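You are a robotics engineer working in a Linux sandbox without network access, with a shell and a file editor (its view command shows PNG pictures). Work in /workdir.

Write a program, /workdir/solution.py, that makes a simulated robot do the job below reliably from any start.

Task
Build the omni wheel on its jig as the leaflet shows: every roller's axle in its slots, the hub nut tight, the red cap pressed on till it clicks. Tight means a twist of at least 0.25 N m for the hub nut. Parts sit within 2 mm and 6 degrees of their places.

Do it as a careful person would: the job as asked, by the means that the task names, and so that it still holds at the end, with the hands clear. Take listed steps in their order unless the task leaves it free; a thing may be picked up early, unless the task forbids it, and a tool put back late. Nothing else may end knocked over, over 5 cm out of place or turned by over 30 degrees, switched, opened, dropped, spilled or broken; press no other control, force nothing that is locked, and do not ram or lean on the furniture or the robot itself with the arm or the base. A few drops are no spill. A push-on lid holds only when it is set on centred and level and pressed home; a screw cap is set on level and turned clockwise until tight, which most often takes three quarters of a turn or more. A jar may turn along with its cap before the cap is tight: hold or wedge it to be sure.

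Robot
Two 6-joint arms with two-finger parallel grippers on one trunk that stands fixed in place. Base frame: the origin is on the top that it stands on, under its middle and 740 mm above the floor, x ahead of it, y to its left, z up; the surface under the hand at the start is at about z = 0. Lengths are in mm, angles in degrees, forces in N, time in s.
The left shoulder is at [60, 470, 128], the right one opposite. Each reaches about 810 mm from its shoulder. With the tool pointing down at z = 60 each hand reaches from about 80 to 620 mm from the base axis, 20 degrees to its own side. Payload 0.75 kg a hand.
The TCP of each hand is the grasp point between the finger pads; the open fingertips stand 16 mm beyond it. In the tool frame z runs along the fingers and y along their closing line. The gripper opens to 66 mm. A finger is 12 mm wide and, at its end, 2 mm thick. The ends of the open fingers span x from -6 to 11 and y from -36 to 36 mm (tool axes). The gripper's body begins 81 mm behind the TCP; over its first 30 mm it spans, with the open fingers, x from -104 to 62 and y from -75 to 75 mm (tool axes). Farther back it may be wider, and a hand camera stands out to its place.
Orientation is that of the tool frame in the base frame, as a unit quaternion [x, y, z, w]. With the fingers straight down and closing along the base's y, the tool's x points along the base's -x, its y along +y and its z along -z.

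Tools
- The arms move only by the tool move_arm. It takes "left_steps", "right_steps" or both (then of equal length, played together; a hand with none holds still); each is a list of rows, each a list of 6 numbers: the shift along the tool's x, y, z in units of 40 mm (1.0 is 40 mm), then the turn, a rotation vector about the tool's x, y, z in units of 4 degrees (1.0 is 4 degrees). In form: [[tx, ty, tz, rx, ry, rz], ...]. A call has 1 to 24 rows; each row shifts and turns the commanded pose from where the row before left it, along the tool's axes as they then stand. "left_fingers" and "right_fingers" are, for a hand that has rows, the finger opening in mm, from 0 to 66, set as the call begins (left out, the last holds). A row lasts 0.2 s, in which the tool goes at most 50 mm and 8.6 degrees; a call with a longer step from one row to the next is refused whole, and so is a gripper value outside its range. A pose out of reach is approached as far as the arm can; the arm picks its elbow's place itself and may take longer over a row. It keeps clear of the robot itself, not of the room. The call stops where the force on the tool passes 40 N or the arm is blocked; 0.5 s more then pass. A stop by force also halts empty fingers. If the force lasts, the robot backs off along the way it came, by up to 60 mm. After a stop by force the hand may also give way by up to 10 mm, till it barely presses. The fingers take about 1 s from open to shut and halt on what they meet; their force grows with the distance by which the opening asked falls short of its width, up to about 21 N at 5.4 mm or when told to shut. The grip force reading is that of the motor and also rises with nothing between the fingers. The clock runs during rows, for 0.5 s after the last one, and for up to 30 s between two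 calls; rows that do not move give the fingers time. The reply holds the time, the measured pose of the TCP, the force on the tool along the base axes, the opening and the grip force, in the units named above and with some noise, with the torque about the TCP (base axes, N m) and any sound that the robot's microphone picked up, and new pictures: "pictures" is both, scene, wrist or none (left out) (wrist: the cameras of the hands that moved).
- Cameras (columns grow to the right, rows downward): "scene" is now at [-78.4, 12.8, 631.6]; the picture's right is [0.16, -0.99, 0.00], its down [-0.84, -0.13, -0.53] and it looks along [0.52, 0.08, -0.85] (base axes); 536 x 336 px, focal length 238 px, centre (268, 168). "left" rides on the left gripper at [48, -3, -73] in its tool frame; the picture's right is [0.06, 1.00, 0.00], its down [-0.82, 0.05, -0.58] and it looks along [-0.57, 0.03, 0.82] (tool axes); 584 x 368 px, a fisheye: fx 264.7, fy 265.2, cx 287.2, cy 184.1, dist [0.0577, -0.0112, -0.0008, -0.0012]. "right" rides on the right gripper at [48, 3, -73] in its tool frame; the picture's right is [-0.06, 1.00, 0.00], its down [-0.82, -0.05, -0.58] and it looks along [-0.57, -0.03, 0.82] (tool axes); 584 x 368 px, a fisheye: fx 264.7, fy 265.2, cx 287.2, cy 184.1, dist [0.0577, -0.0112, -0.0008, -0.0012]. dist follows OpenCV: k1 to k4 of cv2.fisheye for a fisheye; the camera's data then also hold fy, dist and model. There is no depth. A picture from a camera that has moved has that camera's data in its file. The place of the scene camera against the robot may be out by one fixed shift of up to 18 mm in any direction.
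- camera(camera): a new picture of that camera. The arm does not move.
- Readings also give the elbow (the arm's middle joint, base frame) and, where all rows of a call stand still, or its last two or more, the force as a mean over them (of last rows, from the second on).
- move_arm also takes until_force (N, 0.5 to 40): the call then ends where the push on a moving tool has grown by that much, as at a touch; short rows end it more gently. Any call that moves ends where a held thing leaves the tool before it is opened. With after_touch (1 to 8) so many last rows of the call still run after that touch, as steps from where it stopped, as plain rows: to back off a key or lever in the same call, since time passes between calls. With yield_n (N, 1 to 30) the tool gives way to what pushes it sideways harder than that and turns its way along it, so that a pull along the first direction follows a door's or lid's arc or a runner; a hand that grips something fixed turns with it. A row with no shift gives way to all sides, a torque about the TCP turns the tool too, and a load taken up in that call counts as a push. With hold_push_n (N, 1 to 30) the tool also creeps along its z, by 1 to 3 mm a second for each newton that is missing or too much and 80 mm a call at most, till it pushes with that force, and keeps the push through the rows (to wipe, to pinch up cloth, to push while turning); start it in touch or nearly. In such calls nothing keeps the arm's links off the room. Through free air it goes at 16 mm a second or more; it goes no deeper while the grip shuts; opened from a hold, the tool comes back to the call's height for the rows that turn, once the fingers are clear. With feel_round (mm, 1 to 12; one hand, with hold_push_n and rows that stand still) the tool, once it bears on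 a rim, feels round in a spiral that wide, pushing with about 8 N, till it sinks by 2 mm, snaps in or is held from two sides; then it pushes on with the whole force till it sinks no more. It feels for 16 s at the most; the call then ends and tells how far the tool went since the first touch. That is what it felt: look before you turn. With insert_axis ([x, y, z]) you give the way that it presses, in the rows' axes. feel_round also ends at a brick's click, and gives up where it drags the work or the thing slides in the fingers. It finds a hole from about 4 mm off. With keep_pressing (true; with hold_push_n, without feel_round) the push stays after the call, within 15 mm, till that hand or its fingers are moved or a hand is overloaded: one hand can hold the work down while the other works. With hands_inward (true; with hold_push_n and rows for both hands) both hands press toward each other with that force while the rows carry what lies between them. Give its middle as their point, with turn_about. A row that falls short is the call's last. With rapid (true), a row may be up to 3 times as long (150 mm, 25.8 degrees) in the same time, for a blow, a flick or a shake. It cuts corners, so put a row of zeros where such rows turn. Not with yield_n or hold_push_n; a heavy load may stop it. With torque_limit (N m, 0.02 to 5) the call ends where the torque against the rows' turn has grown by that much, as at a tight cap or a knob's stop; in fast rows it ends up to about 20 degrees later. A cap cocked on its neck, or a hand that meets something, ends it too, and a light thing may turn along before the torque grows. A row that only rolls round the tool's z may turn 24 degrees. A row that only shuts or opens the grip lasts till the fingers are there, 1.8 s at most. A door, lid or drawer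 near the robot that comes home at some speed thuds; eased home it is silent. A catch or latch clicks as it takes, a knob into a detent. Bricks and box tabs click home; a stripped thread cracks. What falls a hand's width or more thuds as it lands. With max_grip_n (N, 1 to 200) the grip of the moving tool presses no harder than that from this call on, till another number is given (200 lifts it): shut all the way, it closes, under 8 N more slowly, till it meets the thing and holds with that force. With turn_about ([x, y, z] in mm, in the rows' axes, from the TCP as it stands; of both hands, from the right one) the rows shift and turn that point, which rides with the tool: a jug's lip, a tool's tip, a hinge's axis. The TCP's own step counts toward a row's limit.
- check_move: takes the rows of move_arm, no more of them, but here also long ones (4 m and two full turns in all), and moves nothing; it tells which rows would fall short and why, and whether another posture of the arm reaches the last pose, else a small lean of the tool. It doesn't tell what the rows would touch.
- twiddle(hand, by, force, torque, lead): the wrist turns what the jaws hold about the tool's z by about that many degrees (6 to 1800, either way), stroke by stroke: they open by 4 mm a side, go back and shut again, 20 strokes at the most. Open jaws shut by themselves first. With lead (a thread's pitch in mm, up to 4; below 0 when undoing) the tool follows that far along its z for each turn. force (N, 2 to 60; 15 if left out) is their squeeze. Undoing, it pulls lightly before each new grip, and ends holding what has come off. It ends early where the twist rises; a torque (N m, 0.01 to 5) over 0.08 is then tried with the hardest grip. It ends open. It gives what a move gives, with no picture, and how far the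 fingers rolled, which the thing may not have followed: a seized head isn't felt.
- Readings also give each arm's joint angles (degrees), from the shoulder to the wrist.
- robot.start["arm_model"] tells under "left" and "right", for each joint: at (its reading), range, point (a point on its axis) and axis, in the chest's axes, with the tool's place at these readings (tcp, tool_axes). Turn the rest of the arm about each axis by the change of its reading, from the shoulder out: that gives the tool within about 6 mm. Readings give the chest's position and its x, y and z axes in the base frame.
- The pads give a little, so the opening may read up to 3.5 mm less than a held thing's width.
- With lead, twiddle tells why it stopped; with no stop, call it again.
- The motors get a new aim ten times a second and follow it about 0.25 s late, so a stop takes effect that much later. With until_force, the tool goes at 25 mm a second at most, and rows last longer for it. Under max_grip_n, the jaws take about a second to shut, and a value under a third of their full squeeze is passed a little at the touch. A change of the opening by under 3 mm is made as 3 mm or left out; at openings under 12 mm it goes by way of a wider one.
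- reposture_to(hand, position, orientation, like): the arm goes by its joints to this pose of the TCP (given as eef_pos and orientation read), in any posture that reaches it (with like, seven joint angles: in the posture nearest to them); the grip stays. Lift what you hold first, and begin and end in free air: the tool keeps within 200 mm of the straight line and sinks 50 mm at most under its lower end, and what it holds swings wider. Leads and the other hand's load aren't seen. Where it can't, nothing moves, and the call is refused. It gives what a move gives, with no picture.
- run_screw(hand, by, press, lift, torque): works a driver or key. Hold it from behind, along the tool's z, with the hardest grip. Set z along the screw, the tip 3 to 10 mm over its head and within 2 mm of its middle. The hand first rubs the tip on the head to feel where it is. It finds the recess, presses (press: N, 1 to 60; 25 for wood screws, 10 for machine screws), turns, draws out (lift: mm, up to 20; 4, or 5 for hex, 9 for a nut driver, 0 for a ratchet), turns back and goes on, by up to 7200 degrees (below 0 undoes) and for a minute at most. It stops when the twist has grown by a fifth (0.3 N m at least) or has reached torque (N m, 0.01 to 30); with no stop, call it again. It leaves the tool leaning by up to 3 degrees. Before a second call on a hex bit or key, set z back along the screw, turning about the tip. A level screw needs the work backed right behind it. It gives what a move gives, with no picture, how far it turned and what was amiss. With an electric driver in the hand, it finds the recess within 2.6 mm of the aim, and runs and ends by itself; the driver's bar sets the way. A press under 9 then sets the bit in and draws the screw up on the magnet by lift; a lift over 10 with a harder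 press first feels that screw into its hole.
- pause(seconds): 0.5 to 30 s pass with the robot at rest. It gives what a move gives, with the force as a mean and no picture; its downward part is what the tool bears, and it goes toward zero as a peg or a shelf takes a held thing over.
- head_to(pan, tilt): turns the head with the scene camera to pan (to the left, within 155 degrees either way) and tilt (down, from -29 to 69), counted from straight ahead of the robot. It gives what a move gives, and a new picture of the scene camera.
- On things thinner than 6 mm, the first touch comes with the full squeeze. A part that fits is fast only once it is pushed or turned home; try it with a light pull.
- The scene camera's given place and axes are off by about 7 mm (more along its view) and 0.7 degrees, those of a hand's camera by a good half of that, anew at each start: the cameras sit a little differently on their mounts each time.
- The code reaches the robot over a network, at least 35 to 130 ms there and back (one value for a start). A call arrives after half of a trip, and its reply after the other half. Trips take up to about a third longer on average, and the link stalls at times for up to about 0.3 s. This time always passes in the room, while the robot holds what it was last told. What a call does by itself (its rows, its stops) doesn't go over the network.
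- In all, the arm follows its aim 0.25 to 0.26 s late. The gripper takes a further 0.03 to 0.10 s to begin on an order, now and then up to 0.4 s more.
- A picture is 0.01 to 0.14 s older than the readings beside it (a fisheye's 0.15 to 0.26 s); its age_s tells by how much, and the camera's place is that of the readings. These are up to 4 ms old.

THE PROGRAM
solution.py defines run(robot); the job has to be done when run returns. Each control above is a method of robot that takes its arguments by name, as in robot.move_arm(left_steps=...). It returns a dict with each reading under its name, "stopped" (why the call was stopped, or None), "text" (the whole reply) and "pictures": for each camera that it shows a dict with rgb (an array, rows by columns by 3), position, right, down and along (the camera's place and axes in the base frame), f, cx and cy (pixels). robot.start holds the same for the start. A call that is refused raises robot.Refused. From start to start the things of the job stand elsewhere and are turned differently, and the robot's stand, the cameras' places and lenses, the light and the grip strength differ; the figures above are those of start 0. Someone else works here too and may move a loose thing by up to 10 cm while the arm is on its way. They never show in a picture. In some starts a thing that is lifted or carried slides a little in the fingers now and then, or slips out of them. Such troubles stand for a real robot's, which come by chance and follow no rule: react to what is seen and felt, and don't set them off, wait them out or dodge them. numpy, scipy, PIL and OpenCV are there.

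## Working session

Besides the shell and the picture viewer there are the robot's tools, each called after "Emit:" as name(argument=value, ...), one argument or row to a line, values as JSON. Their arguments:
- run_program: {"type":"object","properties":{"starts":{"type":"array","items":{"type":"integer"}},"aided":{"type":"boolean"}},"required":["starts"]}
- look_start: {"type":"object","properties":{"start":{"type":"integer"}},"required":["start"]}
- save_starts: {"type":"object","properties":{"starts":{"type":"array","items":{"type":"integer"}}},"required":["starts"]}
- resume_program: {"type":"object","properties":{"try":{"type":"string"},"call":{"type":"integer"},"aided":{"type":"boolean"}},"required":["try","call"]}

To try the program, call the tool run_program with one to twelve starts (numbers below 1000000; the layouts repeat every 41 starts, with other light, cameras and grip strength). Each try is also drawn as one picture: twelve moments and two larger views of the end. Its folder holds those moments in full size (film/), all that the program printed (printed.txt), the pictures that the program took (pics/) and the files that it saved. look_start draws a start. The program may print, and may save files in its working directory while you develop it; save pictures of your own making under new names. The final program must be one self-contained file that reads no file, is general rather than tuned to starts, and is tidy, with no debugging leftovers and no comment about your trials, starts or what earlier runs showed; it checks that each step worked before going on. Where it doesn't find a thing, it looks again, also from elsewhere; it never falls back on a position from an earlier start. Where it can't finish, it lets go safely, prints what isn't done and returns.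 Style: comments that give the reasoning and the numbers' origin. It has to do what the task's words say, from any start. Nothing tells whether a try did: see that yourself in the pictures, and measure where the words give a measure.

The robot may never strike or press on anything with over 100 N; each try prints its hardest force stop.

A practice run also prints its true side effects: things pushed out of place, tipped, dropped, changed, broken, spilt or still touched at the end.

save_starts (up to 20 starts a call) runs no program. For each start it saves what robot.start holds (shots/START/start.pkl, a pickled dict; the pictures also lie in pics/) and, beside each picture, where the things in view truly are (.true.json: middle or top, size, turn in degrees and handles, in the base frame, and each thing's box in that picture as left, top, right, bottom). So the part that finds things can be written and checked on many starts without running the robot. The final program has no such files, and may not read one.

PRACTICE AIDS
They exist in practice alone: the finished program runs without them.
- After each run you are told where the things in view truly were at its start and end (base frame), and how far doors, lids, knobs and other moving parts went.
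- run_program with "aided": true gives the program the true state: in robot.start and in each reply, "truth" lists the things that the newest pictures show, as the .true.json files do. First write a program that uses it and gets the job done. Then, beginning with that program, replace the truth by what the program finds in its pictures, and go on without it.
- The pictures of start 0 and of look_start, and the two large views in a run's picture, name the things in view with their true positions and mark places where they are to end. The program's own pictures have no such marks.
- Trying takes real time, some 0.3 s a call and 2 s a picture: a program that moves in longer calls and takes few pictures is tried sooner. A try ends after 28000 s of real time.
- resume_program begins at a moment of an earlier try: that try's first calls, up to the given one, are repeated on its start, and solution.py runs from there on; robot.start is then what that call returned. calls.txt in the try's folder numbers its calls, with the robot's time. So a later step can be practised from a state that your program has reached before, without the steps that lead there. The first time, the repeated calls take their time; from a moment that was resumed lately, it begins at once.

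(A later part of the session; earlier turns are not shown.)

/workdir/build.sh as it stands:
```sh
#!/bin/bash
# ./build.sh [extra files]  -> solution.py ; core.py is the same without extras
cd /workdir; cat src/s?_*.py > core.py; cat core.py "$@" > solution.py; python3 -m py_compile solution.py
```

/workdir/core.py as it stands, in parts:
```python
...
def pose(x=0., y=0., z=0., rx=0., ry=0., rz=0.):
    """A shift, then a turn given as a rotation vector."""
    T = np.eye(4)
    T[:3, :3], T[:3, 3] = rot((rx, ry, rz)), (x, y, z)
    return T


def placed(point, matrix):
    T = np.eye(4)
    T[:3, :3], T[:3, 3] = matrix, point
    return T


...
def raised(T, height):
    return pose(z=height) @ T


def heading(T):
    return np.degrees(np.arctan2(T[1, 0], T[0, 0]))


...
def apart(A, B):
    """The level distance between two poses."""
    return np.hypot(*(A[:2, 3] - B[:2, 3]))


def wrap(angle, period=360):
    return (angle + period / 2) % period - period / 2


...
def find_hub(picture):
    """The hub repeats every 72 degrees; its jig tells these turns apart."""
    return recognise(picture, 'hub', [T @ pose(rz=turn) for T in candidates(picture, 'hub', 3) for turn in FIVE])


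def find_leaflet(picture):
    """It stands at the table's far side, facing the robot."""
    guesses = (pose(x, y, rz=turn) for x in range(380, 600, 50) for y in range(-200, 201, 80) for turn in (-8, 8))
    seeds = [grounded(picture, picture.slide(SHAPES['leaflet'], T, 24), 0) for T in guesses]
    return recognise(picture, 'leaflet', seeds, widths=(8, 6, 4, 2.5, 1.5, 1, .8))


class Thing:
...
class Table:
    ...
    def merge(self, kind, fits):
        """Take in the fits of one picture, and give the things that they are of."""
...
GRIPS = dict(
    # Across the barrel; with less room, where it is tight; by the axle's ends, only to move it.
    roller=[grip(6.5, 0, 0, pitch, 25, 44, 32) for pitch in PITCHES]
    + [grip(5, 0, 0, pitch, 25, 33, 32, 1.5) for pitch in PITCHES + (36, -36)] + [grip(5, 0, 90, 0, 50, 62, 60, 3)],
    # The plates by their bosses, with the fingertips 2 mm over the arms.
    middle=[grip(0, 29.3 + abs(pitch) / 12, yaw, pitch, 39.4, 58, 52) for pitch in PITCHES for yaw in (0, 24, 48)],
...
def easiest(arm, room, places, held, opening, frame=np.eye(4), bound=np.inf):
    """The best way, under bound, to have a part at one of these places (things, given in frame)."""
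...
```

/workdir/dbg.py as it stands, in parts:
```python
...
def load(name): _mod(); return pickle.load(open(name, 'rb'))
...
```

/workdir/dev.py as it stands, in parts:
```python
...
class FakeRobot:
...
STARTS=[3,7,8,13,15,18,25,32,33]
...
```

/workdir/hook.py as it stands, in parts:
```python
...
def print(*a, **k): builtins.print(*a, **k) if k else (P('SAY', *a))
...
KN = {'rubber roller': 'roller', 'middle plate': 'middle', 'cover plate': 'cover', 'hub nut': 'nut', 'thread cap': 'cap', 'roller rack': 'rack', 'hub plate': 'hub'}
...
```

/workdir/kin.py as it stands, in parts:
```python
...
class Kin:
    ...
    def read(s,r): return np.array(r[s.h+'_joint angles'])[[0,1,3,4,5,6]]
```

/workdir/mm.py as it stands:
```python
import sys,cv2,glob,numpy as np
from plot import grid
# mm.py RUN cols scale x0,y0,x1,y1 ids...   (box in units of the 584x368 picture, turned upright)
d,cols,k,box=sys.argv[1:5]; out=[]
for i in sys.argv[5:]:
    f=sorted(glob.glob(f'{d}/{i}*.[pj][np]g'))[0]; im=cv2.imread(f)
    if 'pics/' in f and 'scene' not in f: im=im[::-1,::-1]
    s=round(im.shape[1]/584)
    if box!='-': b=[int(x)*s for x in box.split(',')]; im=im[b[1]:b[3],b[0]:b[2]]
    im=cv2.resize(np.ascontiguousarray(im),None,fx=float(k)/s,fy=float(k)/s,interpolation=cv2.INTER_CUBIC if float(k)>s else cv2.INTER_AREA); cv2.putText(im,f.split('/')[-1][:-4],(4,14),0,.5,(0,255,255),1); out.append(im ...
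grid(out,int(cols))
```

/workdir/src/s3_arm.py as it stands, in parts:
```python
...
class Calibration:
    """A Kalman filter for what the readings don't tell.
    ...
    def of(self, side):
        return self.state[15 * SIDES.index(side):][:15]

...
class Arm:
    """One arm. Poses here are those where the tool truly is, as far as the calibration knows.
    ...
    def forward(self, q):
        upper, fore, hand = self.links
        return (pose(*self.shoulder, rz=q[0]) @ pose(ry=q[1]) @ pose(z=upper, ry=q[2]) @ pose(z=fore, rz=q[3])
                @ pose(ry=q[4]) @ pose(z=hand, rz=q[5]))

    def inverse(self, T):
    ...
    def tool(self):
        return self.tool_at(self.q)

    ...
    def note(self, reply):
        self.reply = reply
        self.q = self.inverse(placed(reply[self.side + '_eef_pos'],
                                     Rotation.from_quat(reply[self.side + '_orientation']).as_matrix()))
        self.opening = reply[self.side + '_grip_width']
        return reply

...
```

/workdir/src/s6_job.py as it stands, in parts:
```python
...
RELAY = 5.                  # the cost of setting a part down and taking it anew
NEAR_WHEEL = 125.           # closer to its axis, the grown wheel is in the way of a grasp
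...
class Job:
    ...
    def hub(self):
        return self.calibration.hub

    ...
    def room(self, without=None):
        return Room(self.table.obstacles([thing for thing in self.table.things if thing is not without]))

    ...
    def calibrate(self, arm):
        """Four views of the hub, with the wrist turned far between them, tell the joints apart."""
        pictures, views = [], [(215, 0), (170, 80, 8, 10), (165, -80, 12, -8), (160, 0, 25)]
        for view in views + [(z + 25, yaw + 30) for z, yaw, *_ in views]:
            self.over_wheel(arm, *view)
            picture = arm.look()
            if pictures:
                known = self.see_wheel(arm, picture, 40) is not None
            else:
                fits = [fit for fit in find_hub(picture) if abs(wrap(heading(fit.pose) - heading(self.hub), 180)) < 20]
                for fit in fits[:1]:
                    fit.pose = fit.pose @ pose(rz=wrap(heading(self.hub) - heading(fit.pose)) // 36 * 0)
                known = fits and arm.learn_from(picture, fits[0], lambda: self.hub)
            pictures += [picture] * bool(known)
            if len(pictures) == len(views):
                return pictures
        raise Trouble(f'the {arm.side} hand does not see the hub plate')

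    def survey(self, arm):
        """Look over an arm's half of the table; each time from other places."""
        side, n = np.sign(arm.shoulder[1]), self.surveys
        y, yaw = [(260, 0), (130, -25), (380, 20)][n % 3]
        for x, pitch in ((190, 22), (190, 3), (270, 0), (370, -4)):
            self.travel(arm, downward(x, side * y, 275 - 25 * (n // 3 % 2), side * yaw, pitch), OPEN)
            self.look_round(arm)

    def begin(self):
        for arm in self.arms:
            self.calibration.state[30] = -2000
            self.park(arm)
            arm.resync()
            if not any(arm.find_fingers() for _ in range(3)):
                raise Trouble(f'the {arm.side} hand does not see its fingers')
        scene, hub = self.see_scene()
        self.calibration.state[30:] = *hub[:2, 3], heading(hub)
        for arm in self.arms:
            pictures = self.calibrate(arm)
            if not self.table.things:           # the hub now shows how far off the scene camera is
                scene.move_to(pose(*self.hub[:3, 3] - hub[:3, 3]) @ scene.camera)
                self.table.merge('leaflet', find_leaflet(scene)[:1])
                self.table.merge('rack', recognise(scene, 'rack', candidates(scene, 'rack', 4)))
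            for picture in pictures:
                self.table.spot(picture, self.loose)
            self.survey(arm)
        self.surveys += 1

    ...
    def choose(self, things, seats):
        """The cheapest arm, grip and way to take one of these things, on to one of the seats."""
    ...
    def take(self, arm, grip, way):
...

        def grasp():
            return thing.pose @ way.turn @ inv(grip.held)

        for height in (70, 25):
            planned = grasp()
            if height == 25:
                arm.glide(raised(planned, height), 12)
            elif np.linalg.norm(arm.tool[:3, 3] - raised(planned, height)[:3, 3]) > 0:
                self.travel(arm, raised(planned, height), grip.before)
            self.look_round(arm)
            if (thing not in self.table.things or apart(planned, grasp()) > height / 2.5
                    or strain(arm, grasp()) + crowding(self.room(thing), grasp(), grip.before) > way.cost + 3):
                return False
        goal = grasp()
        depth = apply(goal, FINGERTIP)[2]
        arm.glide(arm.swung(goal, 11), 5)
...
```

```bash
cd /workdir && python3 - <<'E'
p='src/s6_job.py'; s=open(p).read()
s=s.replace("""                fits = [fit for fit in find_hub(picture) if abs(wrap(heading(fit.pose) - heading(self.hub), 180)) < 20]
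                for fit in fits[:1]:
                    fit.pose = fit.pose @ pose(rz=wrap(heading(self.hub) - heading(fit.pose)) // 36 * 0)
""","""                fits = [fit for fit in find_hub(picture) if abs(wrap(heading(fit.pose) - heading(self.hub))) < 20]
""").replace("            self.calibration.state[30] = -2000\n","")
s=s.replace("""            elif np.linalg.norm(arm.tool[:3, 3] - raised(planned, height)[:3, 3]) > 0:""","            else:")
open(p,'w').write(s)
E
./build.sh dbg.py hook.py; cat > g8.py <<'E'
exec(open('dev.py').read())
import time
for n in STARTS:
    A,scene,pics,tr=survey(n); cal=A['left'].calibration
    job=Job(FakeRobot(n)); job.calibration.state[:]=cal.state
    for x in tr:
        k=KN.get(x['name'])
        if k and k not in('hub','leaflet'): job.table.things.append(Thing(k,pose(*x['centre'][:2],x['centre'][2] if k=='roller' else 0,rz=x['yaw']+(90 if k=='rack' else 0))))
    job.table.merge('leaflet',find_leaflet(scene)[:1]); out=[]; t0=time.time()
    for t in [t for t in job.table.of('nut','cap') if apart(t.pose,job.hub)<NEAR_WHEEL]:
        arm,g,way=job.choose([t],[]); out.append(f'early {t.kind} {way.cost:.1f}'); job.table.things.remove(t)
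    for name,seats in job.stages:
        for _ in seats:
            free=[s for s in seats if s not in job.table.built]; th=job.table.of(seats[0].kind)
            if not th: job.table.built.append(free[0]); continue
            try: arm,g,way=job.choose(th,free)
            except Trouble as e: out.append(str(e)); job.table.built.append(free[0]); continue
            job.table.things.remove(way.place); job.busy=arm
            w=easiest(arm,job.room(),free,g.held,g.after,job.hub,RELAY+2); job.table.built.append(w.place or free[0])
            out.append(f"{way.place.kind[0]}{arm.side[0].upper()}{[x is g for x in GRIPS[way.place.kind]].index(True)}:{way.cost:.1f}/{w.cost:.1f}")
    print(n,job.hub[:2,3].round(),' '.join(out),round(time.time()-t0))
E
python3 g8.py
```

```text
3 [251. -53.] early nut 0.3 rR0:1.2/0.6 rR0:0.0/0.6 rL0:0.0/0.6 rR0:0.5/0.7 rR0:0.6/0.7 mL6:0.5/0.5 rL0:0.5/0.5 rR0:1.0/0.5 rR0:2.0/0.5 rL5:0.9/1.1 rR12:1.9/inf cR2:0.0/0.0 cL0:0.0/inf 5
7 [305.  -2.] rR0:0.2/0.6 rR7:1.6/0.8 rR0:0.0/0.7 rL0:0.0/0.6 rL2:0.6/1.0 mL1:0.1/0.2 rL0:0.1/0.5 rL0:0.1/0.5 rL0:0.1/0.6 rL2:0.7/1.5 rR7:3.1/1.0 cR2:0.0/0.1 nR0:0.0/0.5 cR0:0.3/inf 4
8 [301.  50.] early nut 0.2 early cap 0.1 rL0:0.0/0.6 rL0:0.4/0.6 rL2:1.2/0.9 rL0:0.1/0.7 rR0:0.1/0.6 mL2:0.0/0.0 rL0:1.2/0.4 rL1:0.7/1.5 rL2:1.4/1.1 rL2:2.2/1.2 rR7:1.1/1.0 cR7:0.5/0.8 4
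13 [309.  -0.] rL0:0.6/0.6 rR2:0.9/0.8 rR0:0.1/0.7 rL0:0.0/0.7 rL2:0.6/1.1 mL0:0.0/0.2 rL0:0.2/0.5 rL0:0.2/0.5 rR0:0.1/0.5 rR0:0.2/0.6 rR5:0.7/0.5 cR2:0.0/0.3 nR0:0.1/0.7 cL0:0.5/inf 4
15 [307. -56.] rR0:0.0/0.6 rR0:0.0/0.6 rR0:0.0/0.7 rR0:0.2/0.7 rL0:0.2/0.6 mL8:0.5/1.0 rL0:0.4/0.5 rR0:0.4/0.5 rR0:0.6/0.5 rR2:2.7/1.2 rR12:2.6/inf cR2:0.0/0.0 nR0:0.0/0.0 cL0:0.0/inf 4
18 [294.  98.] early cap 1.7 rL0:0.1/0.6 rL0:0.0/0.6 rL0:0.1/0.6 rL0:0.3/0.7 rL0:0.3/0.7 mL2:0.0/0.0 rL0:0.5/0.5 rL7:0.8/1.0 rR4:1.1/2.0 rR4:1.2/2.1 no roller can be reached cR13:1.1/1.2 nR4:1.0/1.5 5
25 [255. -48.] rR0:0.5/0.5 rR0:0.1/0.6 rR0:0.1/0.7 rL0:0.1/0.6 rR0:0.3/0.7 mL6:0.5/0.5 rL0:0.1/0.5 rL0:0.2/0.7 rR0:0.5/0.5 rR0:0.9/0.5 rR4:2.7/2.2 cR0:0.0/0.0 nR0:0.0/0.0 cL0:0.0/inf 5
32 [302.   4.] early cap 1.5 rR0:0.3/0.6 rL5:1.5/0.5 rL0:0.0/0.7 rR0:0.0/0.7 rR2:0.5/0.9 mL2:0.0/0.1 rL0:0.2/0.5 rL0:0.2/0.5 rR0:0.2/0.5 rR2:0.5/1.1 rL2:0.6/1.1 cR1:0.0/0.2 nR0:0.0/0.6 4
33 [299. 102.] early cap 0.8 rL0:0.4/0.6 rL0:0.2/0.6 rL0:0.2/0.6 rL0:0.2/0.7 rL2:0.6/0.9 mL1:0.0/0.0 rR0:0.0/1.1 rL0:1.6/0.5 rL0:2.0/0.5 rL1:1.2/1.6 rR4:1.1/2.1 cR13:1.0/1.3 nR4:1.0/1.7 4
```

Emit:
run_program(
  starts=[0,1,8],
  aided=true,
)

```text
start 0: the program ran to its end; ended at 778 s after 504 calls; force stops 0; side effects: none; picture: runs/021_start0/film.png
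truly, at the start (base frame, mm): rubber roller middle [140.0, 326.0, 12.0], turned -132.0 degrees; rubber roller middle [132.0, -23.0, 12.0], turned 171.0 degrees; rubber roller middle [180.0, 188.0, 12.0], turned -50.0 degrees; rubber roller middle [126.0, 107.0, 12.0], turned 104.0 degrees; rubber roller middle [456.0, 156.0, 12.0], turned -92.0 degrees; rubber roller middle [445.0, 42.0, 12.0], turned -78.0 degrees; rubber roller middle [259.0, 2.0, 12.0], turned 170.0 degrees; rubber roller middle [386.0, -205.0, 12.0], turned 171.0 degrees; rubber roller middle [405.0, 187.0, 12.0], turned 119.0 degrees; rubber roller middle [387.0, 67.0, 12.0], turned 96.0 degrees; middle plate middle [465.0, 496.0, 18.0], turned -142.0 degrees; cover plate middle [201.0, -244.0, 9.0], turned -140.0 degrees; hub nut middle [516.0, -193.0, 6.0], turned -17.0 degrees; thread cap middle [292.0, 201.0, 7.0], turned -89.0 degrees; hub plate middle [298.0, 100.0, 66.0], turned -90.0 degrees; roller rack middle [340.0, -70.0, 10.0], turned -90.0 degrees
truly, at the end (base frame, mm): rubber roller middle [341.0, 70.0, 71.0], turned -126.0 degrees; rubber roller middle [284.0, 51.0, 71.0], turned 162.0 degrees; rubber roller middle [258.0, 70.0, 44.0], turned -54.0 degrees; rubber roller middle [315.0, 51.0, 44.0], turned -162.0 degrees; rubber roller middle [258.0, 129.0, 44.0], turned -126.0 degrees; rubber roller middle [249.0, 101.0, 71.0], turned -90.0 degrees; rubber roller middle [284.0, 148.0, 71.0], turned -162.0 degrees; rubber roller middle [341.0, 130.0, 71.0], turned 126.0 degrees; rubber roller middle [315.0, 148.0, 44.0], turned 162.0 degrees; rubber roller middle [351.0, 99.0, 44.0], turned 90.0 degrees; middle plate middle [300.0, 99.0, 65.0], turned 126.0 degrees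; cover plate middle [302.0, 100.0, 83.0], turned -90.0 degrees; hub nut middle [516.0, -193.0, 6.0], turned -17.0 degrees; thread cap middle [404.0, 359.0, 7.0], turned -49.0 degrees; roller rack middle [340.0, 270.0, 10.0], turned -90.0 degrees; hub plate middle [298.0, 100.0, 66.0], turned -90.0 degrees
Traceback (most recent call last):
  File "solution.py", line 1687, in run
    try: _run(SPY[0])
         ~~~~^^^^^^^^
  File "solution.py", line 1588, in run
    Job(robot).work()
    ~~~~~~~~~~~~~~~^^
  File "solution.py", line 1583, in work
    self.stage(seats)
    ~~~~~~~~~~^^^^^^^
  File "solution.py", line 1578, in stage
    raise Trouble('too many tries')
<run_path>.Trouble: too many tries

start 1: the program ran to its end; ended at 764 s after 490 calls; force stops 0; side effects: none; picture: runs/021_start1/film.png
truly, at the start (base frame, mm): rubber roller middle [134.0, 135.0, 12.0], turned -8.0 degrees; rubber roller middle [353.0, 98.0, 12.0], turned -161.0 degrees; rubber roller middle [22.0, 279.0, 12.0], turned 9.0 degrees; rubber roller middle [363.0, 184.0, 12.0], turned -171.0 degrees; rubber roller middle [476.0, 435.0, 12.0], turned 104.0 degrees; rubber roller middle [227.0, -8.0, 12.0], turned 171.0 degrees; rubber roller middle [101.0, 51.0, 12.0], turned 52.0 degrees; rubber roller middle [93.0, -128.0, 12.0], turned -44.0 degrees; rubber roller middle [407.0, -222.0, 12.0], turned -178.0 degrees; rubber roller middle [334.0, -179.0, 12.0], turned 86.0 degrees; middle plate middle [331.0, 410.0, 18.0], turned -22.0 degrees; cover plate middle [211.0, -319.0, 9.0], turned 100.0 degrees; hub nut middle [379.0, 36.0, 6.0], turned 88.0 degrees; thread cap middle [236.0, 192.0, 7.0], turned 26.0 degrees; roller rack middle [290.0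, -70.0, 10.0], turned -90.0 degrees; hub plate middle [248.0, 100.0, 66.0], turned -90.0 degrees
truly, at the end (base frame, mm): rubber roller middle [209.0, 71.0, 44.0], turned -55.0 degrees; rubber roller middle [265.0, 52.0, 44.0], turned -162.0 degrees; rubber roller middle [291.0, 69.0, 71.0], turned 53.0 degrees; rubber roller middle [210.0, 131.0, 44.0], turned -127.0 degrees; rubber roller middle [301.0, 100.0, 44.0], turned 90.0 degrees; rubber roller middle [266.0, 148.0, 44.0], turned 162.0 degrees; rubber roller middle [101.0, 51.0, 12.0], turned 52.0 degrees; rubber roller middle [292.0, 129.0, 71.0], turned -55.0 degrees; rubber roller middle [199.0, 102.0, 71.0], turned -91.0 degrees; rubber roller middle [234.0, 52.0, 71.0], turned 160.0 degrees; middle plate middle [250.0, 100.0, 65.0], turned -91.0 degrees; cover plate middle [211.0, -319.0, 9.0], turned 100.0 degrees; hub nut middle [379.0, 36.0, 6.0], turned 88.0 degrees; thread cap middle [120.0, 201.0, 7.0], turned 6.0 degrees
Traceback (most recent call last):
  File "solution.py", line 1687, in run
    try: _run(SPY[0])
         ~~~~^^^^^^^^
  File "solution.py", line 1588, in run
    Job(robot).work()
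    ~~~~~~~~~~~~~~~^^
  File "solution.py", line 1583, in work
    self.stage(seats)
    ~~~~~~~~~~^^^^^^^
  File "solution.py", line 1578, in stage
    raise Trouble('too many tries')
<run_path>.Trouble: too many tries

start 8: the program ran to its end; ended at 94 s after 42 calls; force stops 0; side effects: none; picture: runs/021_start8/film.png
truly, at the start (base frame, mm): rubber roller middle [547.0, 318.0, 12.0], turned -49.0 degrees; rubber roller middle [173.0, 298.0, 12.0], turned 69.0 degrees; rubber roller middle [272.0, 157.0, 12.0], turned -55.0 degrees; rubber roller middle [193.0, 7.0, 12.0], turned 137.0 degrees; rubber roller middle [63.0, 102.0, 12.0], turned 23.0 degrees; rubber roller middle [406.0, 80.0, 12.0], turned 108.0 degrees; rubber roller middle [116.0, 17.0, 12.0], turned -178.0 degrees; rubber roller middle [442.0, -1.0, 12.0], turned 134.0 degrees; rubber roller middle [173.0, -71.0, 12.0], turned 99.0 degrees; rubber roller middle [317.0, -179.0, 12.0], turned -152.0 degrees; middle plate middle [320.0, 363.0, 18.0], turned -92.0 degrees; cover plate middle [119.0, -285.0, 9.0], turned -113.0 degrees; hub nut middle [298.0, -46.0, 6.0], turned -104.0 degrees; thread cap middle [363.0, -35.0, 7.0], turned -131.0 degrees; hub plate middle [298.0, 50.0, 66.0], turned -90.0 degrees; roller rack middle [340.0, -120.0, 10.0], turned -90.0 degrees
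truly, at the end (base frame, mm): rubber roller middle [547.0, 318.0, 12.0], turned -49.0 degrees; rubber roller middle [173.0, 298.0, 12.0], turned 69.0 degrees; rubber roller middle [272.0, 157.0, 12.0], turned -55.0 degrees; rubber roller middle [193.0, 7.0, 12.0], turned 137.0 degrees; rubber roller middle [63.0, 102.0, 12.0], turned 23.0 degrees; rubber roller middle [406.0, 80.0, 12.0], turned 108.0 degrees; rubber roller middle [116.0, 17.0, 12.0], turned -178.0 degrees; rubber roller middle [442.0, -1.0, 12.0], turned 134.0 degrees; rubber roller middle [173.0, -71.0, 12.0], turned 99.0 degrees; rubber roller middle [317.0, -179.0, 12.0], turned -152.0 degrees; middle plate middle [320.0, 363.0, 18.0], turned -92.0 degrees; cover plate middle [119.0, -285.0, 9.0], turned -113.0 degrees; hub nut middle [298.0, -46.0, 6.0], turned -104.0 degrees; thread cap middle [363.0, -35.0, 7.0], turned -131.0 degrees; roller rack middle [340.0, -120.0, 10.0], turned -90.0 degrees; roller rack middle [340.0, 220.0, 10.0], turned -90.0 degrees
tion, another exception occurred:

Traceback (most recent call last):
  File "solution.py", line 1687, in run
    try: _run(SPY[0])
         ~~~~^^^^^^^^
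  File "solution.py", line 1588, in run
    Job(robot).work()
    ~~~~~~~~~~~~~~~^^
  File "solution.py", line 1583, in work
    self.stage(seats)
    ~~~~~~~~~~^^^^^^^
  File "solution.py", line 1577, in stage
    self.recover()
    ~~~~~~~~~~~~^^
  File "solution.py", line 1553, in recover
    arm.set_fingers(max(arm.opening, arm.grip.after))
                                     ^^^^^^^^
AttributeError: 'Arm' object has no attribute 'grip'
```

```bash
cd /workdir/runs; head -75 021_start0/out.txt | cut -c1-190; grep -h "SAY\|END" 021_start*/out.txt | cut -c1-150 | uniq -c -f2; tail -42 021_start8/out.txt | head -14| cut -c1-200
```

```text
[12 22s]    wheel l 0.81 522 [-0.05 -0.11  0.31  0.04 -0.   -0.07] yaw 179.8 
[15 28s]    wheel l 0.8 540 [-0.06  0.06  0.19  0.05  0.06  0.14] yaw 179.8 
[17 32s]    wheel l 0.83 556 [-0.13 -0.08 -0.04  0.05  0.02  0.1 ] yaw 179.6 
[17 32s]    spot +nut[ 507. -203.] +roller[404. 185.] +roller[441.  38.] +cap[291. 203.] 
[17 32s]    spot +roller[176. 190.] +roller[ 382. -207.] 
[17 32s]    spot +roller[384.  67.] 
[17 32s]    spot +cap[461. 441.] 
[19 42s]    spot +cover[ 188. -242.] +roller[134. 329.] +roller[118. 110.] -cap[461. 441.] d1
[21 45s]    spot +cap[517. 486.] 
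[25 52s]    spot +middle[461. 499.] 
[33 75s]    wheel r 0.82 444 [-0.02 -0.03 -0.33 -0.14 -0.03  0.1 ] yaw 179.4 
[35 80s]    wheel r 0.81 544 [-0.69  0.23 -0.11 -0.05  0.11  0.01] yaw 179.7 
[37 82s]    wheel r 0.85 307 [ 0.31  0.18 -0.25 -0.09 -0.05  0.18] yaw 179.8 
[39 91s]    spot +roller[126. -26.] 
[41 94s]    spot +roller[305. 204.] 
[45 101s]    spot +roller[450. 155.] 
[45 101s] BEGUN [294.88  99.81 179.77] ['cap', 'cap', 'cover', 'leaflet', 'middle', 'nut', 'rack', 'rack', 'roller', 'roller', 'roller', 'roller', 'roller', 'roller', 'roller', 'roller', 'ro
[45 101s] CHOOSE cap left [287.5  202.15   0.23  -0.26] grip 0 cost 2.13 lean 1 of 1 cpu 0.0
[48 110s]    spot -roller[305. 204.] d2
[52 116s]    settle 1 [-0.28 -0.14  0.16] [ 0.46  0.53 -0.03]
[55 121s]    sink left -0.3 [-0.5, 1.3, -1.1]
[58 124s]    held 17.3 0.86 100 [-0.5   0.07  0.74  0.22  0.21  0.  ] 
[58 124s]  took True 17.3
[63 134s]    sink left 2.7 [-3.7, 1.7, 4.4]
[67 138s]  set down [400.26 358.26   1.51   0.64   0.04  -0.14]
[67 138s] CHOOSE roller left [380.92  66.17  12.65  95.34] grip 5 cost 1.49 lean 16 of 9 cpu 0.5
[73 151s]    settle 0 [0.26 0.23 0.02] [0.01 0.03 0.22]
[76 156s]    sink left 0.3 [-2.2, 1.7, -0.1]
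[79 159s]    held 23.0 0.9 115 [ 0.17  0.01  0.79  0.    0.71 -0.01] 
[79 159s]  took True 23.0
[79 159s]  build [-52.    0.   43.8] cost 0.42 q [-49.23  42.73  67.29  -7.32  74.2   44.26]
[81 164s]    held 23.0 0.87 115 [-0.02 -0.03  0.14  0.   -0.02 -0.14] 
[81 164s]    wheel l 0.82 338 [ 0.16  0.24  0.55  0.16 -0.03 -0.03] yaw 179.6 
[83 165s]    held 23.0 0.81 115 [-0.06  0.02  0.02  0.    0.16  0.21] 
[83 165s]    wheel l 0.81 318 [ 0.18 -0.25  0.22  0.03 -0.01 -0.01] yaw 179.6 
[86 169s]    settle 3 [-0.08 -0.07 -0.5 ] [ 0.25 -0.08 -0.06]
[88 172s]    sink left -1.4 [1.2, -2.3, -0.1]
[90 174s]    held 23.0 0.84 113 [ 0.09  0.02 -0.16  0.   -0.06  0.17] 
[90 174s]    wheel l 0.81 297 [-0.12  0.07  0.2   0.11  0.05 -0.01] yaw 179.2 
[94 178s]    settle 4 [-0.11 -0.08 -0.19] [ 0.02 -0.39  0.1 ]
[95 180s]    sink left 0.7 [1.4, -3.3, 0.7]
[96 181s]    lowered [ 0.77 -0.36  1.1   0.06 -0.17 -0.12] [-1.7, 1.4, 3.4]
[100 185s]    wheel l 0.81 386 [ 0.07 -0.13  0.17  0.   -0.02 -0.  ] yaw 179.3 
[100 185s]   SEAT roller 0.8 112 [-0.59  0.69  1.17 -0.    0.7   0.09] ([351.0, 99.0, 44.0], 90.0, 10) d3
[100 185s] CHOOSE roller left [451.77 153.8   13.53  84.75] grip 0 cost 0.08 lean 1 of 8 cpu 0.4
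[105 193s]    settle 0 [ 0.72 -0.51 -0.02] [ 0.08 -0.25  0.13]
[107 196s]    sink left 0.6 [-5.0, 4.0, -1.9]
[110 199s]    held 23.0 0.89 119 [-0.3   0.18  0.68 -0.    4.49  0.07] d4
[110 199s]  took True 23.0
[110 199s]  build [ 42.07 -30.56  43.8 ] cost 0.88 q [-60.65  20.04 103.63  -0.65  44.93  68.17]
[113 205s]    held 23.0 0.8 119 [-0.11 -0.01  0.14  0.    0.12  0.03] 
[113 205s]    wheel l 0.79 334 [-0.3   0.59 -0.17 -0.   -0.03  0.07] yaw 179.6 
[115 207s]    held 23.0 0.83 120 [ 0.01  0.   -0.04  0.   -0.2  -0.1 ] 
[115 207s]    wheel l 0.77 300 [-0.19  0.12 -0.07 -0.07 -0.02 -0.04] yaw 179.6 
[116 209s]    settle 1 [0.15 0.24 0.18] [-0.12  0.13 -0.04]
[118 212s]    sink left 0.2 [-0.9, -0.3, -1.2]
[119 212s]    held 23.0 0.76 118 [-0.18 -0.03  0.23 -0.15  0.53 -0.09] 
[119 212s]    wheel l 0.78 293 [-0.17  0.04  0.02 -0.05 -0.03  0.  ] yaw 179.7 
[120 213s]    settle 1 [0.11 0.08 0.31] [0.94 0.32 0.06]
[123 217s]    sink left 0.7 [-0.8, 2.0, -0.8]
[124 218s]    lowered [ 0.37  0.34  0.54  0.07 -0.09  0.36] [2.5, -4.8, 1.0]
[128 223s]    wheel l 0.82 382 [-0.18  0.01 -0.08  0.09  0.01  0.01] yaw 180.0 
[128 223s]   SEAT roller 0.81 103 [ 0.23  0.32  0.96  0.   -0.38  0.06] ([258.0, 130.0, 44.0], -126.0, 1) d5
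[128 223s] CHOOSE roller left [402.66 186.64  13.04 117.88] grip 0 cost 0.12 lean 1 of 7 cpu 0.3
[133 233s]    settle 0 [ 0.53  0.37 -0.08] [0.05 0.   0.17]
[135 237s]    sink left -1.1 [3.2, -2.8, 0.0]
[138 240s]    held 23.0 0.91 116 [-0.33 -0.01  0.34  0.    0.5   0.27] 
[138 240s]  took True 23.0
[138 240s]  build [-16.07 -49.45  43.8 ] cost 0.89 q [-47.73  26.27  94.52  -9.25  53.36 -23.26]
[140 244s]    held 23.0 0.79 116 [-0.14 -0.05  0.21  0.    0.12  0.01] 
[140 244s]    wheel l 0.77 335 [ 0.14  0.15 -0.02  0.07 -0.06 -0.06] yaw 180.0 
[142 246s]    held 23.0 0.76 114 [ 0.12  0.08 -0.31 -0.   -0.41  0.27] 
[142 246s]    wheel l 0.78 304 [ 0.16 -0.07 -0.08 -0.04 -0.1  -0.02] yaw 180.0 
[144 249s]    settle 2 [-0.13  0.31 -0.06] [ 0.38 -0.19  0.13]
[147 253s]    sink left -1.0 [0.9, -2.0, -1.5]
      6 [471 733s] SAY no nut can be reached
      5 [489 757s] SAY the right arm has no clear way
      1 [504 778s] END cpu 50
      1 [337 521s] SAY the right arm has no clear way
     21 [423 651s] SAY no roller can be reached
      1 [490 764s] END cpu 74
      1 [42 94s] SAY no nut can be reached
      1 [42 94s] END cpu 22
[24 51s]    spot -cap[369. 396.] d2
[29 65s]    wheel r 0.89 472 [ 0.11 -0.16  0.21 -0.08 -0.02  0.04] yaw 179.3 
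[32 71s]    wheel r 0.86 519 [-0.12 -0.09 -0.29 -0.11 -0.04  0.03] yaw 179.1 
[34 75s]    wheel r 0.85 577 [-0.22 -0.02  0.17 -0.06  0.05 -0.13] yaw 179.3 
[34 75s]    spot +cap[368. 332.] 
[36 84s]    spot +cover[ 118. -286.] 
[42 94s] BEGUN [300.88  48.94 179.29] ['cap', 'cap', 'cover', 'leaflet', 'middle', 'nut', 'rack', 'rack', 'roller', 'roller', 'roller', 'roller', 'roller', 'roller', 'roller', 'roller', 'roller', 'rol
[42 94s] SAY no nut can be reached
[42 94s] Traceback (most recent call last):
  File "solution.py", line 1568, in stage
    self.fetch(early[:1], [])
    ~~~~~~~~~~^^^^^^^^^^^^^^^
  File "solution.py", line 1537, in fetch
    arm, grip, way = self.choose(things, seats)
```

```bash
cd /workdir/runs && grep -h -A22 "CHOOSE middle\|CHOOSE cover" 021_start0/out.txt | cut -c1-170; grep -h "SEAT" 021_start[01]/out.txt | cut -c1-150; grep -B12 -A3 "no clear way" 021_start1/out.txt | cut -c1-170; ls -la --time-style=full-iso 021_start0/out.txt 021_start0/d001.jpg
```

```text
[217 346s] CHOOSE middle left [462.36 495.48   1.25  55.97] grip 2 cost 0.05 lean 0 of 1 cpu 0.0
[220 352s]    spot -cap[517. 486.] d9
[224 358s]    settle 1 [ 0.6  -0.14  0.43] [-0.31 -0.48  0.  ]
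[226 362s]    sink left 0.3 [6.1, 0.8, 0.8]
[229 365s]    held 38.4 0.85 602 [-0.25  0.11 -0.09 -0.15  0.07  0.13] 
[229 365s]  took True 38.4
[229 365s]  build [ 0.  0. 47.] cost 0.09 q [-56.95  30.51  78.87  -0.51  69.1  -67.07]
[232 373s]    held 38.4 0.85 602 [-0.02 -0.03  0.05 -0.01  0.03 -0.  ] 
[232 373s]    wheel l 0.81 58 NONE yaw 179.6 d10
[234 375s]    held 38.4 0.85 601 [ 0.    0.01  0.03 -0.01 -0.04 -0.  ] 
[234 375s]    wheel l 0.43 29 NONE yaw 179.6 d11
[237 379s]    settle 3 [ 0.01  0.04 -0.13] [ 0.13 -0.35  0.28]
[239 382s]    sink left -0.5 [-1.5, -0.1, -1.8]
[245 390s]    lowered [-0.01  0.31  0.28  0.14 -0.09  0.14] [0.9, -2.6, 11.3]
[249 395s]    wheel l 0.79 133 [ 0.02 -0.19 -0.21 -0.02  0.04  0.6 ] yaw 179.0 
[249 395s]   SEAT middle 0.86 696 [ 0.3  -0.11  0.61 -0.04 -0.13  0.1 ] ([299.0, 100.0, 65.0], 126.0, 0) d12
[249 395s] CHOOSE roller left [127.53 -25.38  13.05 173.21] grip 0 cost 0.05 lean 1 of 4 cpu 0.7
[255 405s]    settle 1 [-0.24 -0.47  0.42] [ 0.05 -0.38  0.02]
[257 409s]    sink left -1.6 [0.2, -0.2, -1.0]
[260 412s]    held 23.0 0.89 116 [ 0.53 -0.08  0.48 -0.    0.21  0.49] 
[260 412s]  took True 23.0
[260 412s]  build [16.07 49.45 71.1 ] cost 0.71 q [-62.38  38.17  69.37   0.5   71.32 -41.62]
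[262 416s]    held 23.0 0.83 115 [-0.09  0.01  0.11  0.    0.22 -0.2 ] 
--
[429 668s] CHOOSE cover right [ 194.02 -246.33    0.6    58.03] grip 13 cost 1.15 lean 24 of 1 cpu 0.1
[437 685s]    settle 1 [-0.71  0.23 -0.43] [-0.01  0.38 -0.19]
[441 690s]    sink left -0.8 [1.2, 0.7, -1.0]
[444 694s]    held 51.5 0.87 297 [ 0.31  0.03  0.38  0.05 -0.08  0.09] 
[444 694s]  took True 51.5
[444 694s]  build [ 0.   0.  74.3] cost 1.19 q [68.68 50.38 47.43 -3.68 56.59 13.76]
[447 702s]    held 51.5 0.85 296 [-0.04 -0.02 -0.01  0.04  0.03  0.01] 
[447 702s]    wheel r 0.77 184 [-0.01 -0.02  0.06 -0.05  0.01  0.  ] yaw 179.9 
[449 705s]    held 51.5 0.87 297 [ 0.01  0.02  0.02 -0.02 -0.04 -0.01] 
[449 705s]    wheel r 0.74 154 [ 0.08  0.34  0.27  0.09 -0.01  0.04] yaw 179.9 
[455 712s]    settle 6 [-1.1  -1.69 -8.29] [ 0.16 -0.35  0.07]
[455 712s]    sink left -1.3 [1.9, 3.6, -1.0]
[456 712s]    held 51.5 0.87 293 [ 0.02  0.01 -0.01 -0.04 -0.02 -0.02] 
[456 712s]    wheel r 0.65 134 [-0.06  0.2   0.14 -0.    0.15 -0.05] yaw 180.0 
[462 719s]    settle 6 [-0.28 -0.19  0.28] [ 0.95 -1.1  -0.11]
[464 722s]    sink left -0.3 [3.0, 8.8, 2.5]
[465 724s]    lowered [-0.47  0.11  0.71 -0.17 -0.54 -0.15] [-4.8, -9.7, 2.6]
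[469 728s]    wheel r 0.66 125 [-0.07  0.07 -0.01 -0.09  0.12 -0.03] yaw 179.7 
[469 728s]   SEAT cover 0.92 349 [ 0.29 -0.04  0.59  0.06 -0.28  0.07] ([302.0, 100.0, 83.0], -90.0, 0) d18
[469 728s] CHOOSE nut right [ 508.31 -196.7    -0.03   -0.  ] grip 4 cost 0.96 lean 24 of 1 cpu 0.1
[471 733s]  took False 53.6
[471 733s] SAY no nut can be reached
[474 737s] SAY no nut can be reached
[100 185s]   SEAT roller 0.8 112 [-0.59  0.69  1.17 -0.    0.7   0.09] ([351.0, 99.0, 44.0], 90.0, 10) d3
[128 223s]   SEAT roller 0.81 103 [ 0.23  0.32  0.96  0.   -0.38  0.06] ([258.0, 130.0, 44.0], -126.0, 1) d5
[159 267s]   SEAT roller 0.85 97 [ 0.71  0.76  0.43 -0.    0.85  0.05] ([315.0, 149.0, 44.0], 162.0, 4) d6
[187 305s]   SEAT roller 0.78 100 [-0.59  0.44  1.42  0.    0.13 -0.2 ] ([258.0, 70.0, 44.0], -54.0, 3) d7
[217 346s]   SEAT roller 0.92 102 [-0.78  0.44  1.51  0.    1.13  0.09] ([315.0, 51.0, 44.0], -162.0, 5) d8
[249 395s]   SEAT middle 0.86 696 [ 0.3  -0.11  0.61 -0.04 -0.13  0.1 ] ([299.0, 100.0, 65.0], 126.0, 0) d12
[278 435s]   SEAT roller 0.9 100 [-0.44  0.54  1.78  0.    1.58 -0.32] ([284.0, 51.0, 71.0], 162.0, 5) d13
[312 488s]   SEAT roller 0.92 104 [-0.24  0.86  1.78 -0.    1.53  0.45] ([341.0, 70.0, 71.0], -126.0, 5) d14
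[346 536s]   SEAT roller 0.91 100 [-1.12  0.59  0.91  0.    0.29 -0.23] ([249.0, 101.0, 71.0], -90.0, 3) d15
[376 579s]   SEAT roller 0.85 105 [-0.39  0.63  1.61 -0.    1.61 -0.13] ([284.0, 149.0, 71.0], -162.0, 10) d16
[429 668s]   SEAT roller 0.89 96 [ 1.14  0.53  0.95 -0.    2.64 -0.19] ([341.0, 131.0, 71.0], 126.0, 12) d17
[469 728s]   SEAT cover 0.92 349 [ 0.29 -0.04  0.59  0.06 -0.28  0.07] ([302.0, 100.0, 83.0], -90.0, 0) d18
[95 173s]   SEAT roller 0.93 94 [-0.11  0.54  0.74 -0.    0.12  0.29] ([266.0, 51.0, 44.0], -162.0, 9) d5
[123 213s]   SEAT roller 0.89 111 [-0.37  0.77  1.52 -0.   -0.67 -0.13] ([209.0, 70.0, 44.0], -54.0, 11) d6
[160 262s]   SEAT roller 0.91 101 [-0.04  0.52  1.19 -0.    0.82  0.57] ([265.0, 149.0, 44.0], 164.0, 1) d7
[195 308s]   SEAT roller 0.82 95 [-0.56  0.78  1.34  0.    0.47 -0.17] ([208.0, 128.0, 44.0], -123.0, 8) d8
[232 359s]   SEAT roller 0.87 99 [ 0.79  0.69  1.23  0.   -0.45  0.19] ([301.0, 102.0, 44.0], 92.0, 4) d9
[266 409s]   SEAT middle 0.87 710 [-0.21  0.27  0.85 -0.07  0.05  0.09] ([250.0, 100.0, 65.0], -88.0, 0) d12
[296 456s]   SEAT roller 0.87 100 [ 0.86  0.54  1.49  0.    2.8  -0.32] ([292.0, 70.0, 71.0], 55.0, 4) d13
[327 504s]   SEAT roller 0.83 101 [ 1.26  0.34  1.61 -0.01 -1.35 -0.72] ([237.0, 50.0, 71.0], 164.0, 12) d14
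[385 592s]   SEAT roller 0.89 110 [-0.28  0.72  1.42  0.   -0.97  0.01] ([199.0, 101.0, 71.0], -90.0, 7) d15
[423 651s]   SEAT roller 0.91 100 [ 0.42  0.86  1.44 -0.   -1.04 -0.13] ([292.0, 129.0, 71.0], -55.0, 2) d16
[320 496s]    wheel r 0.8 452 [-0.    0.23  0.15  0.08  0.    0.02] yaw 181.4 
[320 496s]    settle 0 [ 0.3   0.17 -0.  ] [ 0.01 -0.55 -0.7 ]
[322 499s]    sink left 0.7 [-0.4, 3.6, 0.3]
[323 500s]    lowered [-0.89 -0.45  1.45 -0.06  0.2  -0.23] [-3.2, -6.5, 4.8]
[327 504s]    wheel r 0.83 589 [ 0.25 -0.19 -0.05 -0.14 -0.19  0.02] yaw 181.7 
[327 504s]   SEAT roller 0.83 101 [ 1.26  0.34  1.61 -0.01 -1.35 -0.72] ([237.0, 50.0, 71.0], 164.0, 12) d14
[327 504s] CHOOSE roller right [  86.9  -130.46   13.33  135.77] grip 2 cost 0.53 lean 12 of 3 cpu 0.5
[333 515s]    settle 1 [ 0.81  0.38 -0.01] [-0.08 -0.2   0.23]
[334 517s]    sink left 0.5 [-0.2, -0.1, -1.7]
[337 521s]    held 22.6 0.86 117 [ 0.1   0.08  0.31  0.   -0.2   0.73] 
[337 521s]  took True 22.6
[337 521s]  build [52.   0.  71.1] cost 1.57 q [78.44 51.   47.87 -5.06 65.87 -7.52]
[337 521s] SAY the right arm has no clear way
[343 533s]    sink left 2.9 [0.2, -1.0, 0.5]
[347 537s]  set down [ 99.19 -98.55  12.8   -0.12   0.07 119.5 ]
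[347 537s] CHOOSE roller right [ 404.27 -224.93   13.73    2.24] grip 2 cost 0.66 lean 12 of 3 cpu 0.6
-rw-r--r-- 1 agent agent 71546 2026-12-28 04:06:25.962552008 +0000 021_start0/d001.jpg
-rw-r--r-- 1 agent agent 19345 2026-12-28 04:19:50.942585960 +0000 021_start0/out.txt
```

```bash
cd /workdir && cat > g9.py <<'E'
exec(open('dev.py').read())
run_,side,a,b=sys.argv[1],sys.argv[2],int(sys.argv[3]),int(sys.argv[4])
L=pickle.load(open(f'runs/{run_}/log.pkl','rb')); n=int(run_.split('start')[1])%41
R=FakeRobot(n); R.start.update(L[0][2]); arm=Arm(R,side,Calibration()); aim=arm.forward(arm.q)
for i,(name,k,r) in enumerate(L):
    if name=='reposture_to' and k['hand']==side: aim=placed(k['position'],Rotation.from_quat(k['orientation']).as_matrix())
    for row in k.get(side+'_steps') or []: aim=aim@pose(*np.array(row)*(40,40,40,4,4,4))
    if side+'_eef_pos' in r:
        q0=arm.q; arm.note(r)
        if a<=i<=b: print(i,name[:6],len(k.get(side+'_steps') or []),'dq',arm.q-q0,'aim-q',arm.inverse(aim)-arm.q,r[side+'_eef_pos'],r[side+'_force'],r['stopped'] or '')
E
python3 g9.py 021_start0 right 445 466
```

```text
445 move_a 24 dq [ -7.28  40.18 -73.2   24.28  18.14 -69.55] aim-q [-0.19  0.12 -2.    0.26  0.6  -0.33] [274.1, 47.2, 162.1] [-3.5, -7.7, -2.6] 
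446 move_a 8 dq [ -0.91  12.06 -18.09   2.88   2.66  -8.59] aim-q [-0.04 -1.22 -0.82  0.23 -0.04 -0.06] [295.5, 101.3, 153.5] [0.7, 0.7, 0.0] 
448 move_a 11 dq [ 0.17  0.13  5.72 -0.15 -6.24  0.54] aim-q [-0.2  -1.56 -0.68  0.15 -0.08 -0.05] [293.9, 102.8, 123.0] [-1.4, -2.2, -1.5] 
450 move_a 3 dq [-0.03 -0.06  0.44 -0.33 -0.62  0.37] aim-q [-0.02 -1.4  -0.92 -0.    0.56 -0.02] [295.2, 102.7, 121.7] [2.1, 6.6, 0.3] 
451 move_a 3 dq [ 0.    0.04 -0.06 -0.09  0.07 -0.03] aim-q [-0.05 -1.71 -0.42  0.12 -0.13 -0.11] [295.4, 102.6, 121.6] [2.0, 5.3, 0.5] 
452 move_a 3 dq [-0.02 -0.05  0.31  0.19 -0.42 -0.06] aim-q [-0.03 -1.65 -0.79 -0.04  0.35 -0.07] [295.1, 102.9, 120.6] [1.5, 3.2, -0.4] 
453 move_a 3 dq [ 0.01 -0.54  0.17 -0.01  0.21  0.1 ] aim-q [-0.06 -1.28 -0.65  0.04 -0.09 -0.23] [294.6, 101.8, 125.0] [2.0, 6.2, 0.6] 
454 move_a 3 dq [-0.    0.1   0.47 -0.09 -0.14 -0.1 ] aim-q [-0.05 -1.53 -0.95  0.12 -0.1  -0.03] [294.4, 100.5, 121.0] [-1.4, -2.6, -2.7] 
455 move_a 3 dq [ 0.01 -0.01  0.98  0.07 -1.22  0.01] aim-q [-0.07 -1.43 -1.45 -0.04  0.54  0.05] [294.0, 100.9, 116.4] [1.9, 3.6, -1.0] 
457 move_a 3 dq [ 0.06 -0.05  0.12 -0.06 -0.56  0.31] aim-q [-0.11 -1.39 -0.6  -0.02  0.07 -0.25] [294.0, 102.3, 117.0] [2.4, 5.6, 0.2] 
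458 move_a 3 dq [ 0.04  0.06  0.43 -0.56 -0.2   0.  ] aim-q [-0.09 -1.5  -0.9   0.35  0.21 -0.14] [294.7, 101.0, 113.9] [-0.8, -1.6, -2.0] 
459 move_a 3 dq [-0.01 -0.05  0.01  0.44  0.   -0.01] aim-q [-0.04 -1.39 -0.48 -0.27 -0.37  0.12] [293.6, 101.4, 114.3] [-1.0, -2.6, -2.5] 
460 move_a 3 dq [ 0.07 -0.02  0.03 -0.44 -0.02  0.33] aim-q [-0.12 -1.41 -0.5   0.21 -0.39 -0.25] [294.1, 101.2, 114.5] [-0.2, 1.6, -0.3] 
461 move_a 3 dq [ 0.12 -0.05  0.68 -0.37 -0.89  0.26] aim-q [-0.17 -1.39 -1.16  0.4   0.44 -0.4 ] [293.8, 101.6, 111.9] [2.5, 7.5, -0.9] 
462 move_a 3 dq [-0.05 -0.52  0.19  0.09 -0.33 -0.14] aim-q [ 0.   -1.23 -0.67 -0.06  0.15  0.  ] [294.2, 101.9, 116.7] [0.9, 2.9, -0.4] 
463 move_a 6 dq [ 0.12  0.05  0.3  -0.46  0.13  0.2 ] aim-q [-0.17 -0.85 -0.78  0.49 -0.15 -0.33] [293.7, 100.5, 114.0] [-2.5, -8.9, -1.4] 
464 move_a 5 dq [ 0.    0.63 -0.1   0.08 -0.28 -0.1 ] aim-q [-0.05 -1.47 -0.38 -0.05  0.26 -0.04] [293.8, 101.6, 108.3] [3.0, 8.8, 2.5] 
465 move_a 4 dq [-0.2   0.78 -0.84  0.69  0.68 -0.22] aim-q [-0.4   0.43 -1.48  0.63  0.73 -0.88] [294.3, 102.2, 104.3] [-4.8, -9.7, 2.6] 
466 move_a 1 dq [ 0.   -0.02  0.12  0.02 -0.16  0.27] aim-q [-0.05 -1.35 -0.59  0.01  0.14 -0.4 ] [294.2, 102.3, 104.0] [3.3, 10.3, 5.0] 
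```

```bash
cd /workdir && sed -i 's/    for row in k.get(side+._steps.) or \[\]: aim=aim@pose(\*np.array(row)\*(40,40,40,4,4,4))/    leads=[]\n    for row in k.get(side+"_steps") or []: aim=aim@pose(*np.array(row)*(40,40,40,4,4,4)); leads.append(arm.inverse(aim)-arm.q)/' g9.py && sed -i "s/'aim-q',arm.inverse(aim)-arm.q,/'aim-q',arm.inverse(aim)-arm.q,'first',leads[0] if leads else '',/" g9.py && python3 g9.py 021_start0 right 448 463 | cut -c1-200; python3 mm.py runs/021_start0 2 1 - pics/$(ls runs/021_start0/pics | grep right.png | tail -8 | head -1 | cut -c1-3) pics/$(ls runs/021_start0/pics | grep right.png | tail -7 | head -1 | cut -c1-3); ls runs/021_start0/pics | grep right.png | tail -12
```

```text
448 move_a 11 dq [ 0.17  0.13  5.72 -0.15 -6.24  0.54] aim-q [-0.2  -1.56 -0.68  0.15 -0.08 -0.05] first [ 0.07 -2.73  0.69 -0.1  -1.11  0.08] [293.9, 102.8, 123.0] [-1.4, -2.2, -1.5] 
450 move_a 3 dq [-0.03 -0.06  0.44 -0.33 -0.62  0.37] aim-q [-0.02 -1.4  -0.92 -0.    0.56 -0.02] first [-0.2  -1.56 -0.68 -0.39 -0.08  0.58] [295.2, 102.7, 121.7] [2.1, 6.6, 0.3] 
451 move_a 3 dq [ 0.    0.04 -0.06 -0.09  0.07 -0.03] aim-q [-0.05 -1.71 -0.42  0.12 -0.13 -0.11] first [-0.02 -2.9  -0.92 -0.    0.56 -0.02] [295.4, 102.6, 121.6] [2.0, 5.3, 0.5] 
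452 move_a 3 dq [-0.02 -0.05  0.31  0.19 -0.42 -0.06] aim-q [-0.03 -1.65 -0.79 -0.04  0.35 -0.07] first [-0.05 -3.07 -0.42  0.3  -0.13 -0.11] [295.1, 102.9, 120.6] [1.5, 3.2, -0.4] 
453 move_a 3 dq [ 0.01 -0.54  0.17 -0.01  0.21  0.1 ] aim-q [-0.06 -1.28 -0.65  0.04 -0.09 -0.23] first [-0.03 -3.31 -0.79 -0.04  0.35 -0.07] [294.6, 101.8, 125.0] [2.0, 6.2, 0.6] 
454 move_a 3 dq [-0.    0.1   0.47 -0.09 -0.14 -0.1 ] aim-q [-0.05 -1.53 -0.95  0.12 -0.1  -0.03] first [-0.06 -1.28 -0.65  0.04 -0.49 -0.23] [294.4, 100.5, 121.0] [-1.4, -2.6, -2.7] 
455 move_a 3 dq [ 0.01 -0.01  0.98  0.07 -1.22  0.01] aim-q [-0.07 -1.43 -1.45 -0.04  0.54  0.05] first [-0.05 -1.53 -0.95  0.12 -0.96  0.38] [294.0, 100.9, 116.4] [1.9, 3.6, -1.0] 
457 move_a 3 dq [ 0.06 -0.05  0.12 -0.06 -0.56  0.31] aim-q [-0.11 -1.39 -0.6  -0.02  0.07 -0.25] first [-0.07 -1.43 -1.45 -0.18 -0.44  0.49] [294.0, 102.3, 117.0] [2.4, 5.6, 0.2] 
458 move_a 3 dq [ 0.04  0.06  0.43 -0.56 -0.2   0.  ] aim-q [-0.09 -1.5  -0.9   0.35  0.21 -0.14] first [-0.11 -1.39 -0.6  -0.33  0.07 -0.25] [294.7, 101.0, 113.9] [-0.8, -1.6, -2.0] 
459 move_a 3 dq [-0.01 -0.05  0.01  0.44  0.   -0.01] aim-q [-0.04 -1.39 -0.48 -0.27 -0.37  0.12] first [-0.09 -1.5  -0.9   0.27 -0.28  0.47] [293.6, 101.4, 114.3] [-1.0, -2.6, -2.5] 
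460 move_a 3 dq [ 0.07 -0.02  0.03 -0.44 -0.02  0.33] aim-q [-0.12 -1.41 -0.5   0.21 -0.39 -0.25] first [-0.04 -1.39 -0.48 -0.16 -0.56  0.6 ] [294.1, 101.2, 114.5] [-0.2, 1.6, -0.3] 
461 move_a 3 dq [ 0.12 -0.05  0.68 -0.37 -0.89  0.26] aim-q [-0.17 -1.39 -1.16  0.4   0.44 -0.4 ] first [-0.12 -1.41 -0.5   0.21 -0.83 -0.25] [293.8, 101.6, 111.9] [2.5, 7.5, -0.9] 
462 move_a 3 dq [-0.05 -0.52  0.19  0.09 -0.33 -0.14] aim-q [ 0.   -1.23 -0.67 -0.06  0.15  0.  ] first [-0.17 -3.1  -1.16  0.4  -0.23 -0.4 ] [294.2, 101.9, 116.7] [0.9, 2.9, -0.4] 
463 move_a 6 dq [ 0.12  0.05  0.3  -0.46  0.13  0.2 ] aim-q [-0.17 -0.85 -0.78  0.49 -0.15 -0.33] first [ 0.   -0.11 -0.67 -0.06  0.15  0.  ] [293.7, 100.5, 114.0] [-2.5, -8.9, -1.4] 
518_right.png
521_right.png
524_right.png
527_right.png
530_right.png
534_right.png
537_right.png
540_right.png
543_right.png
546_right.png
549_right.png
552_right.png
```

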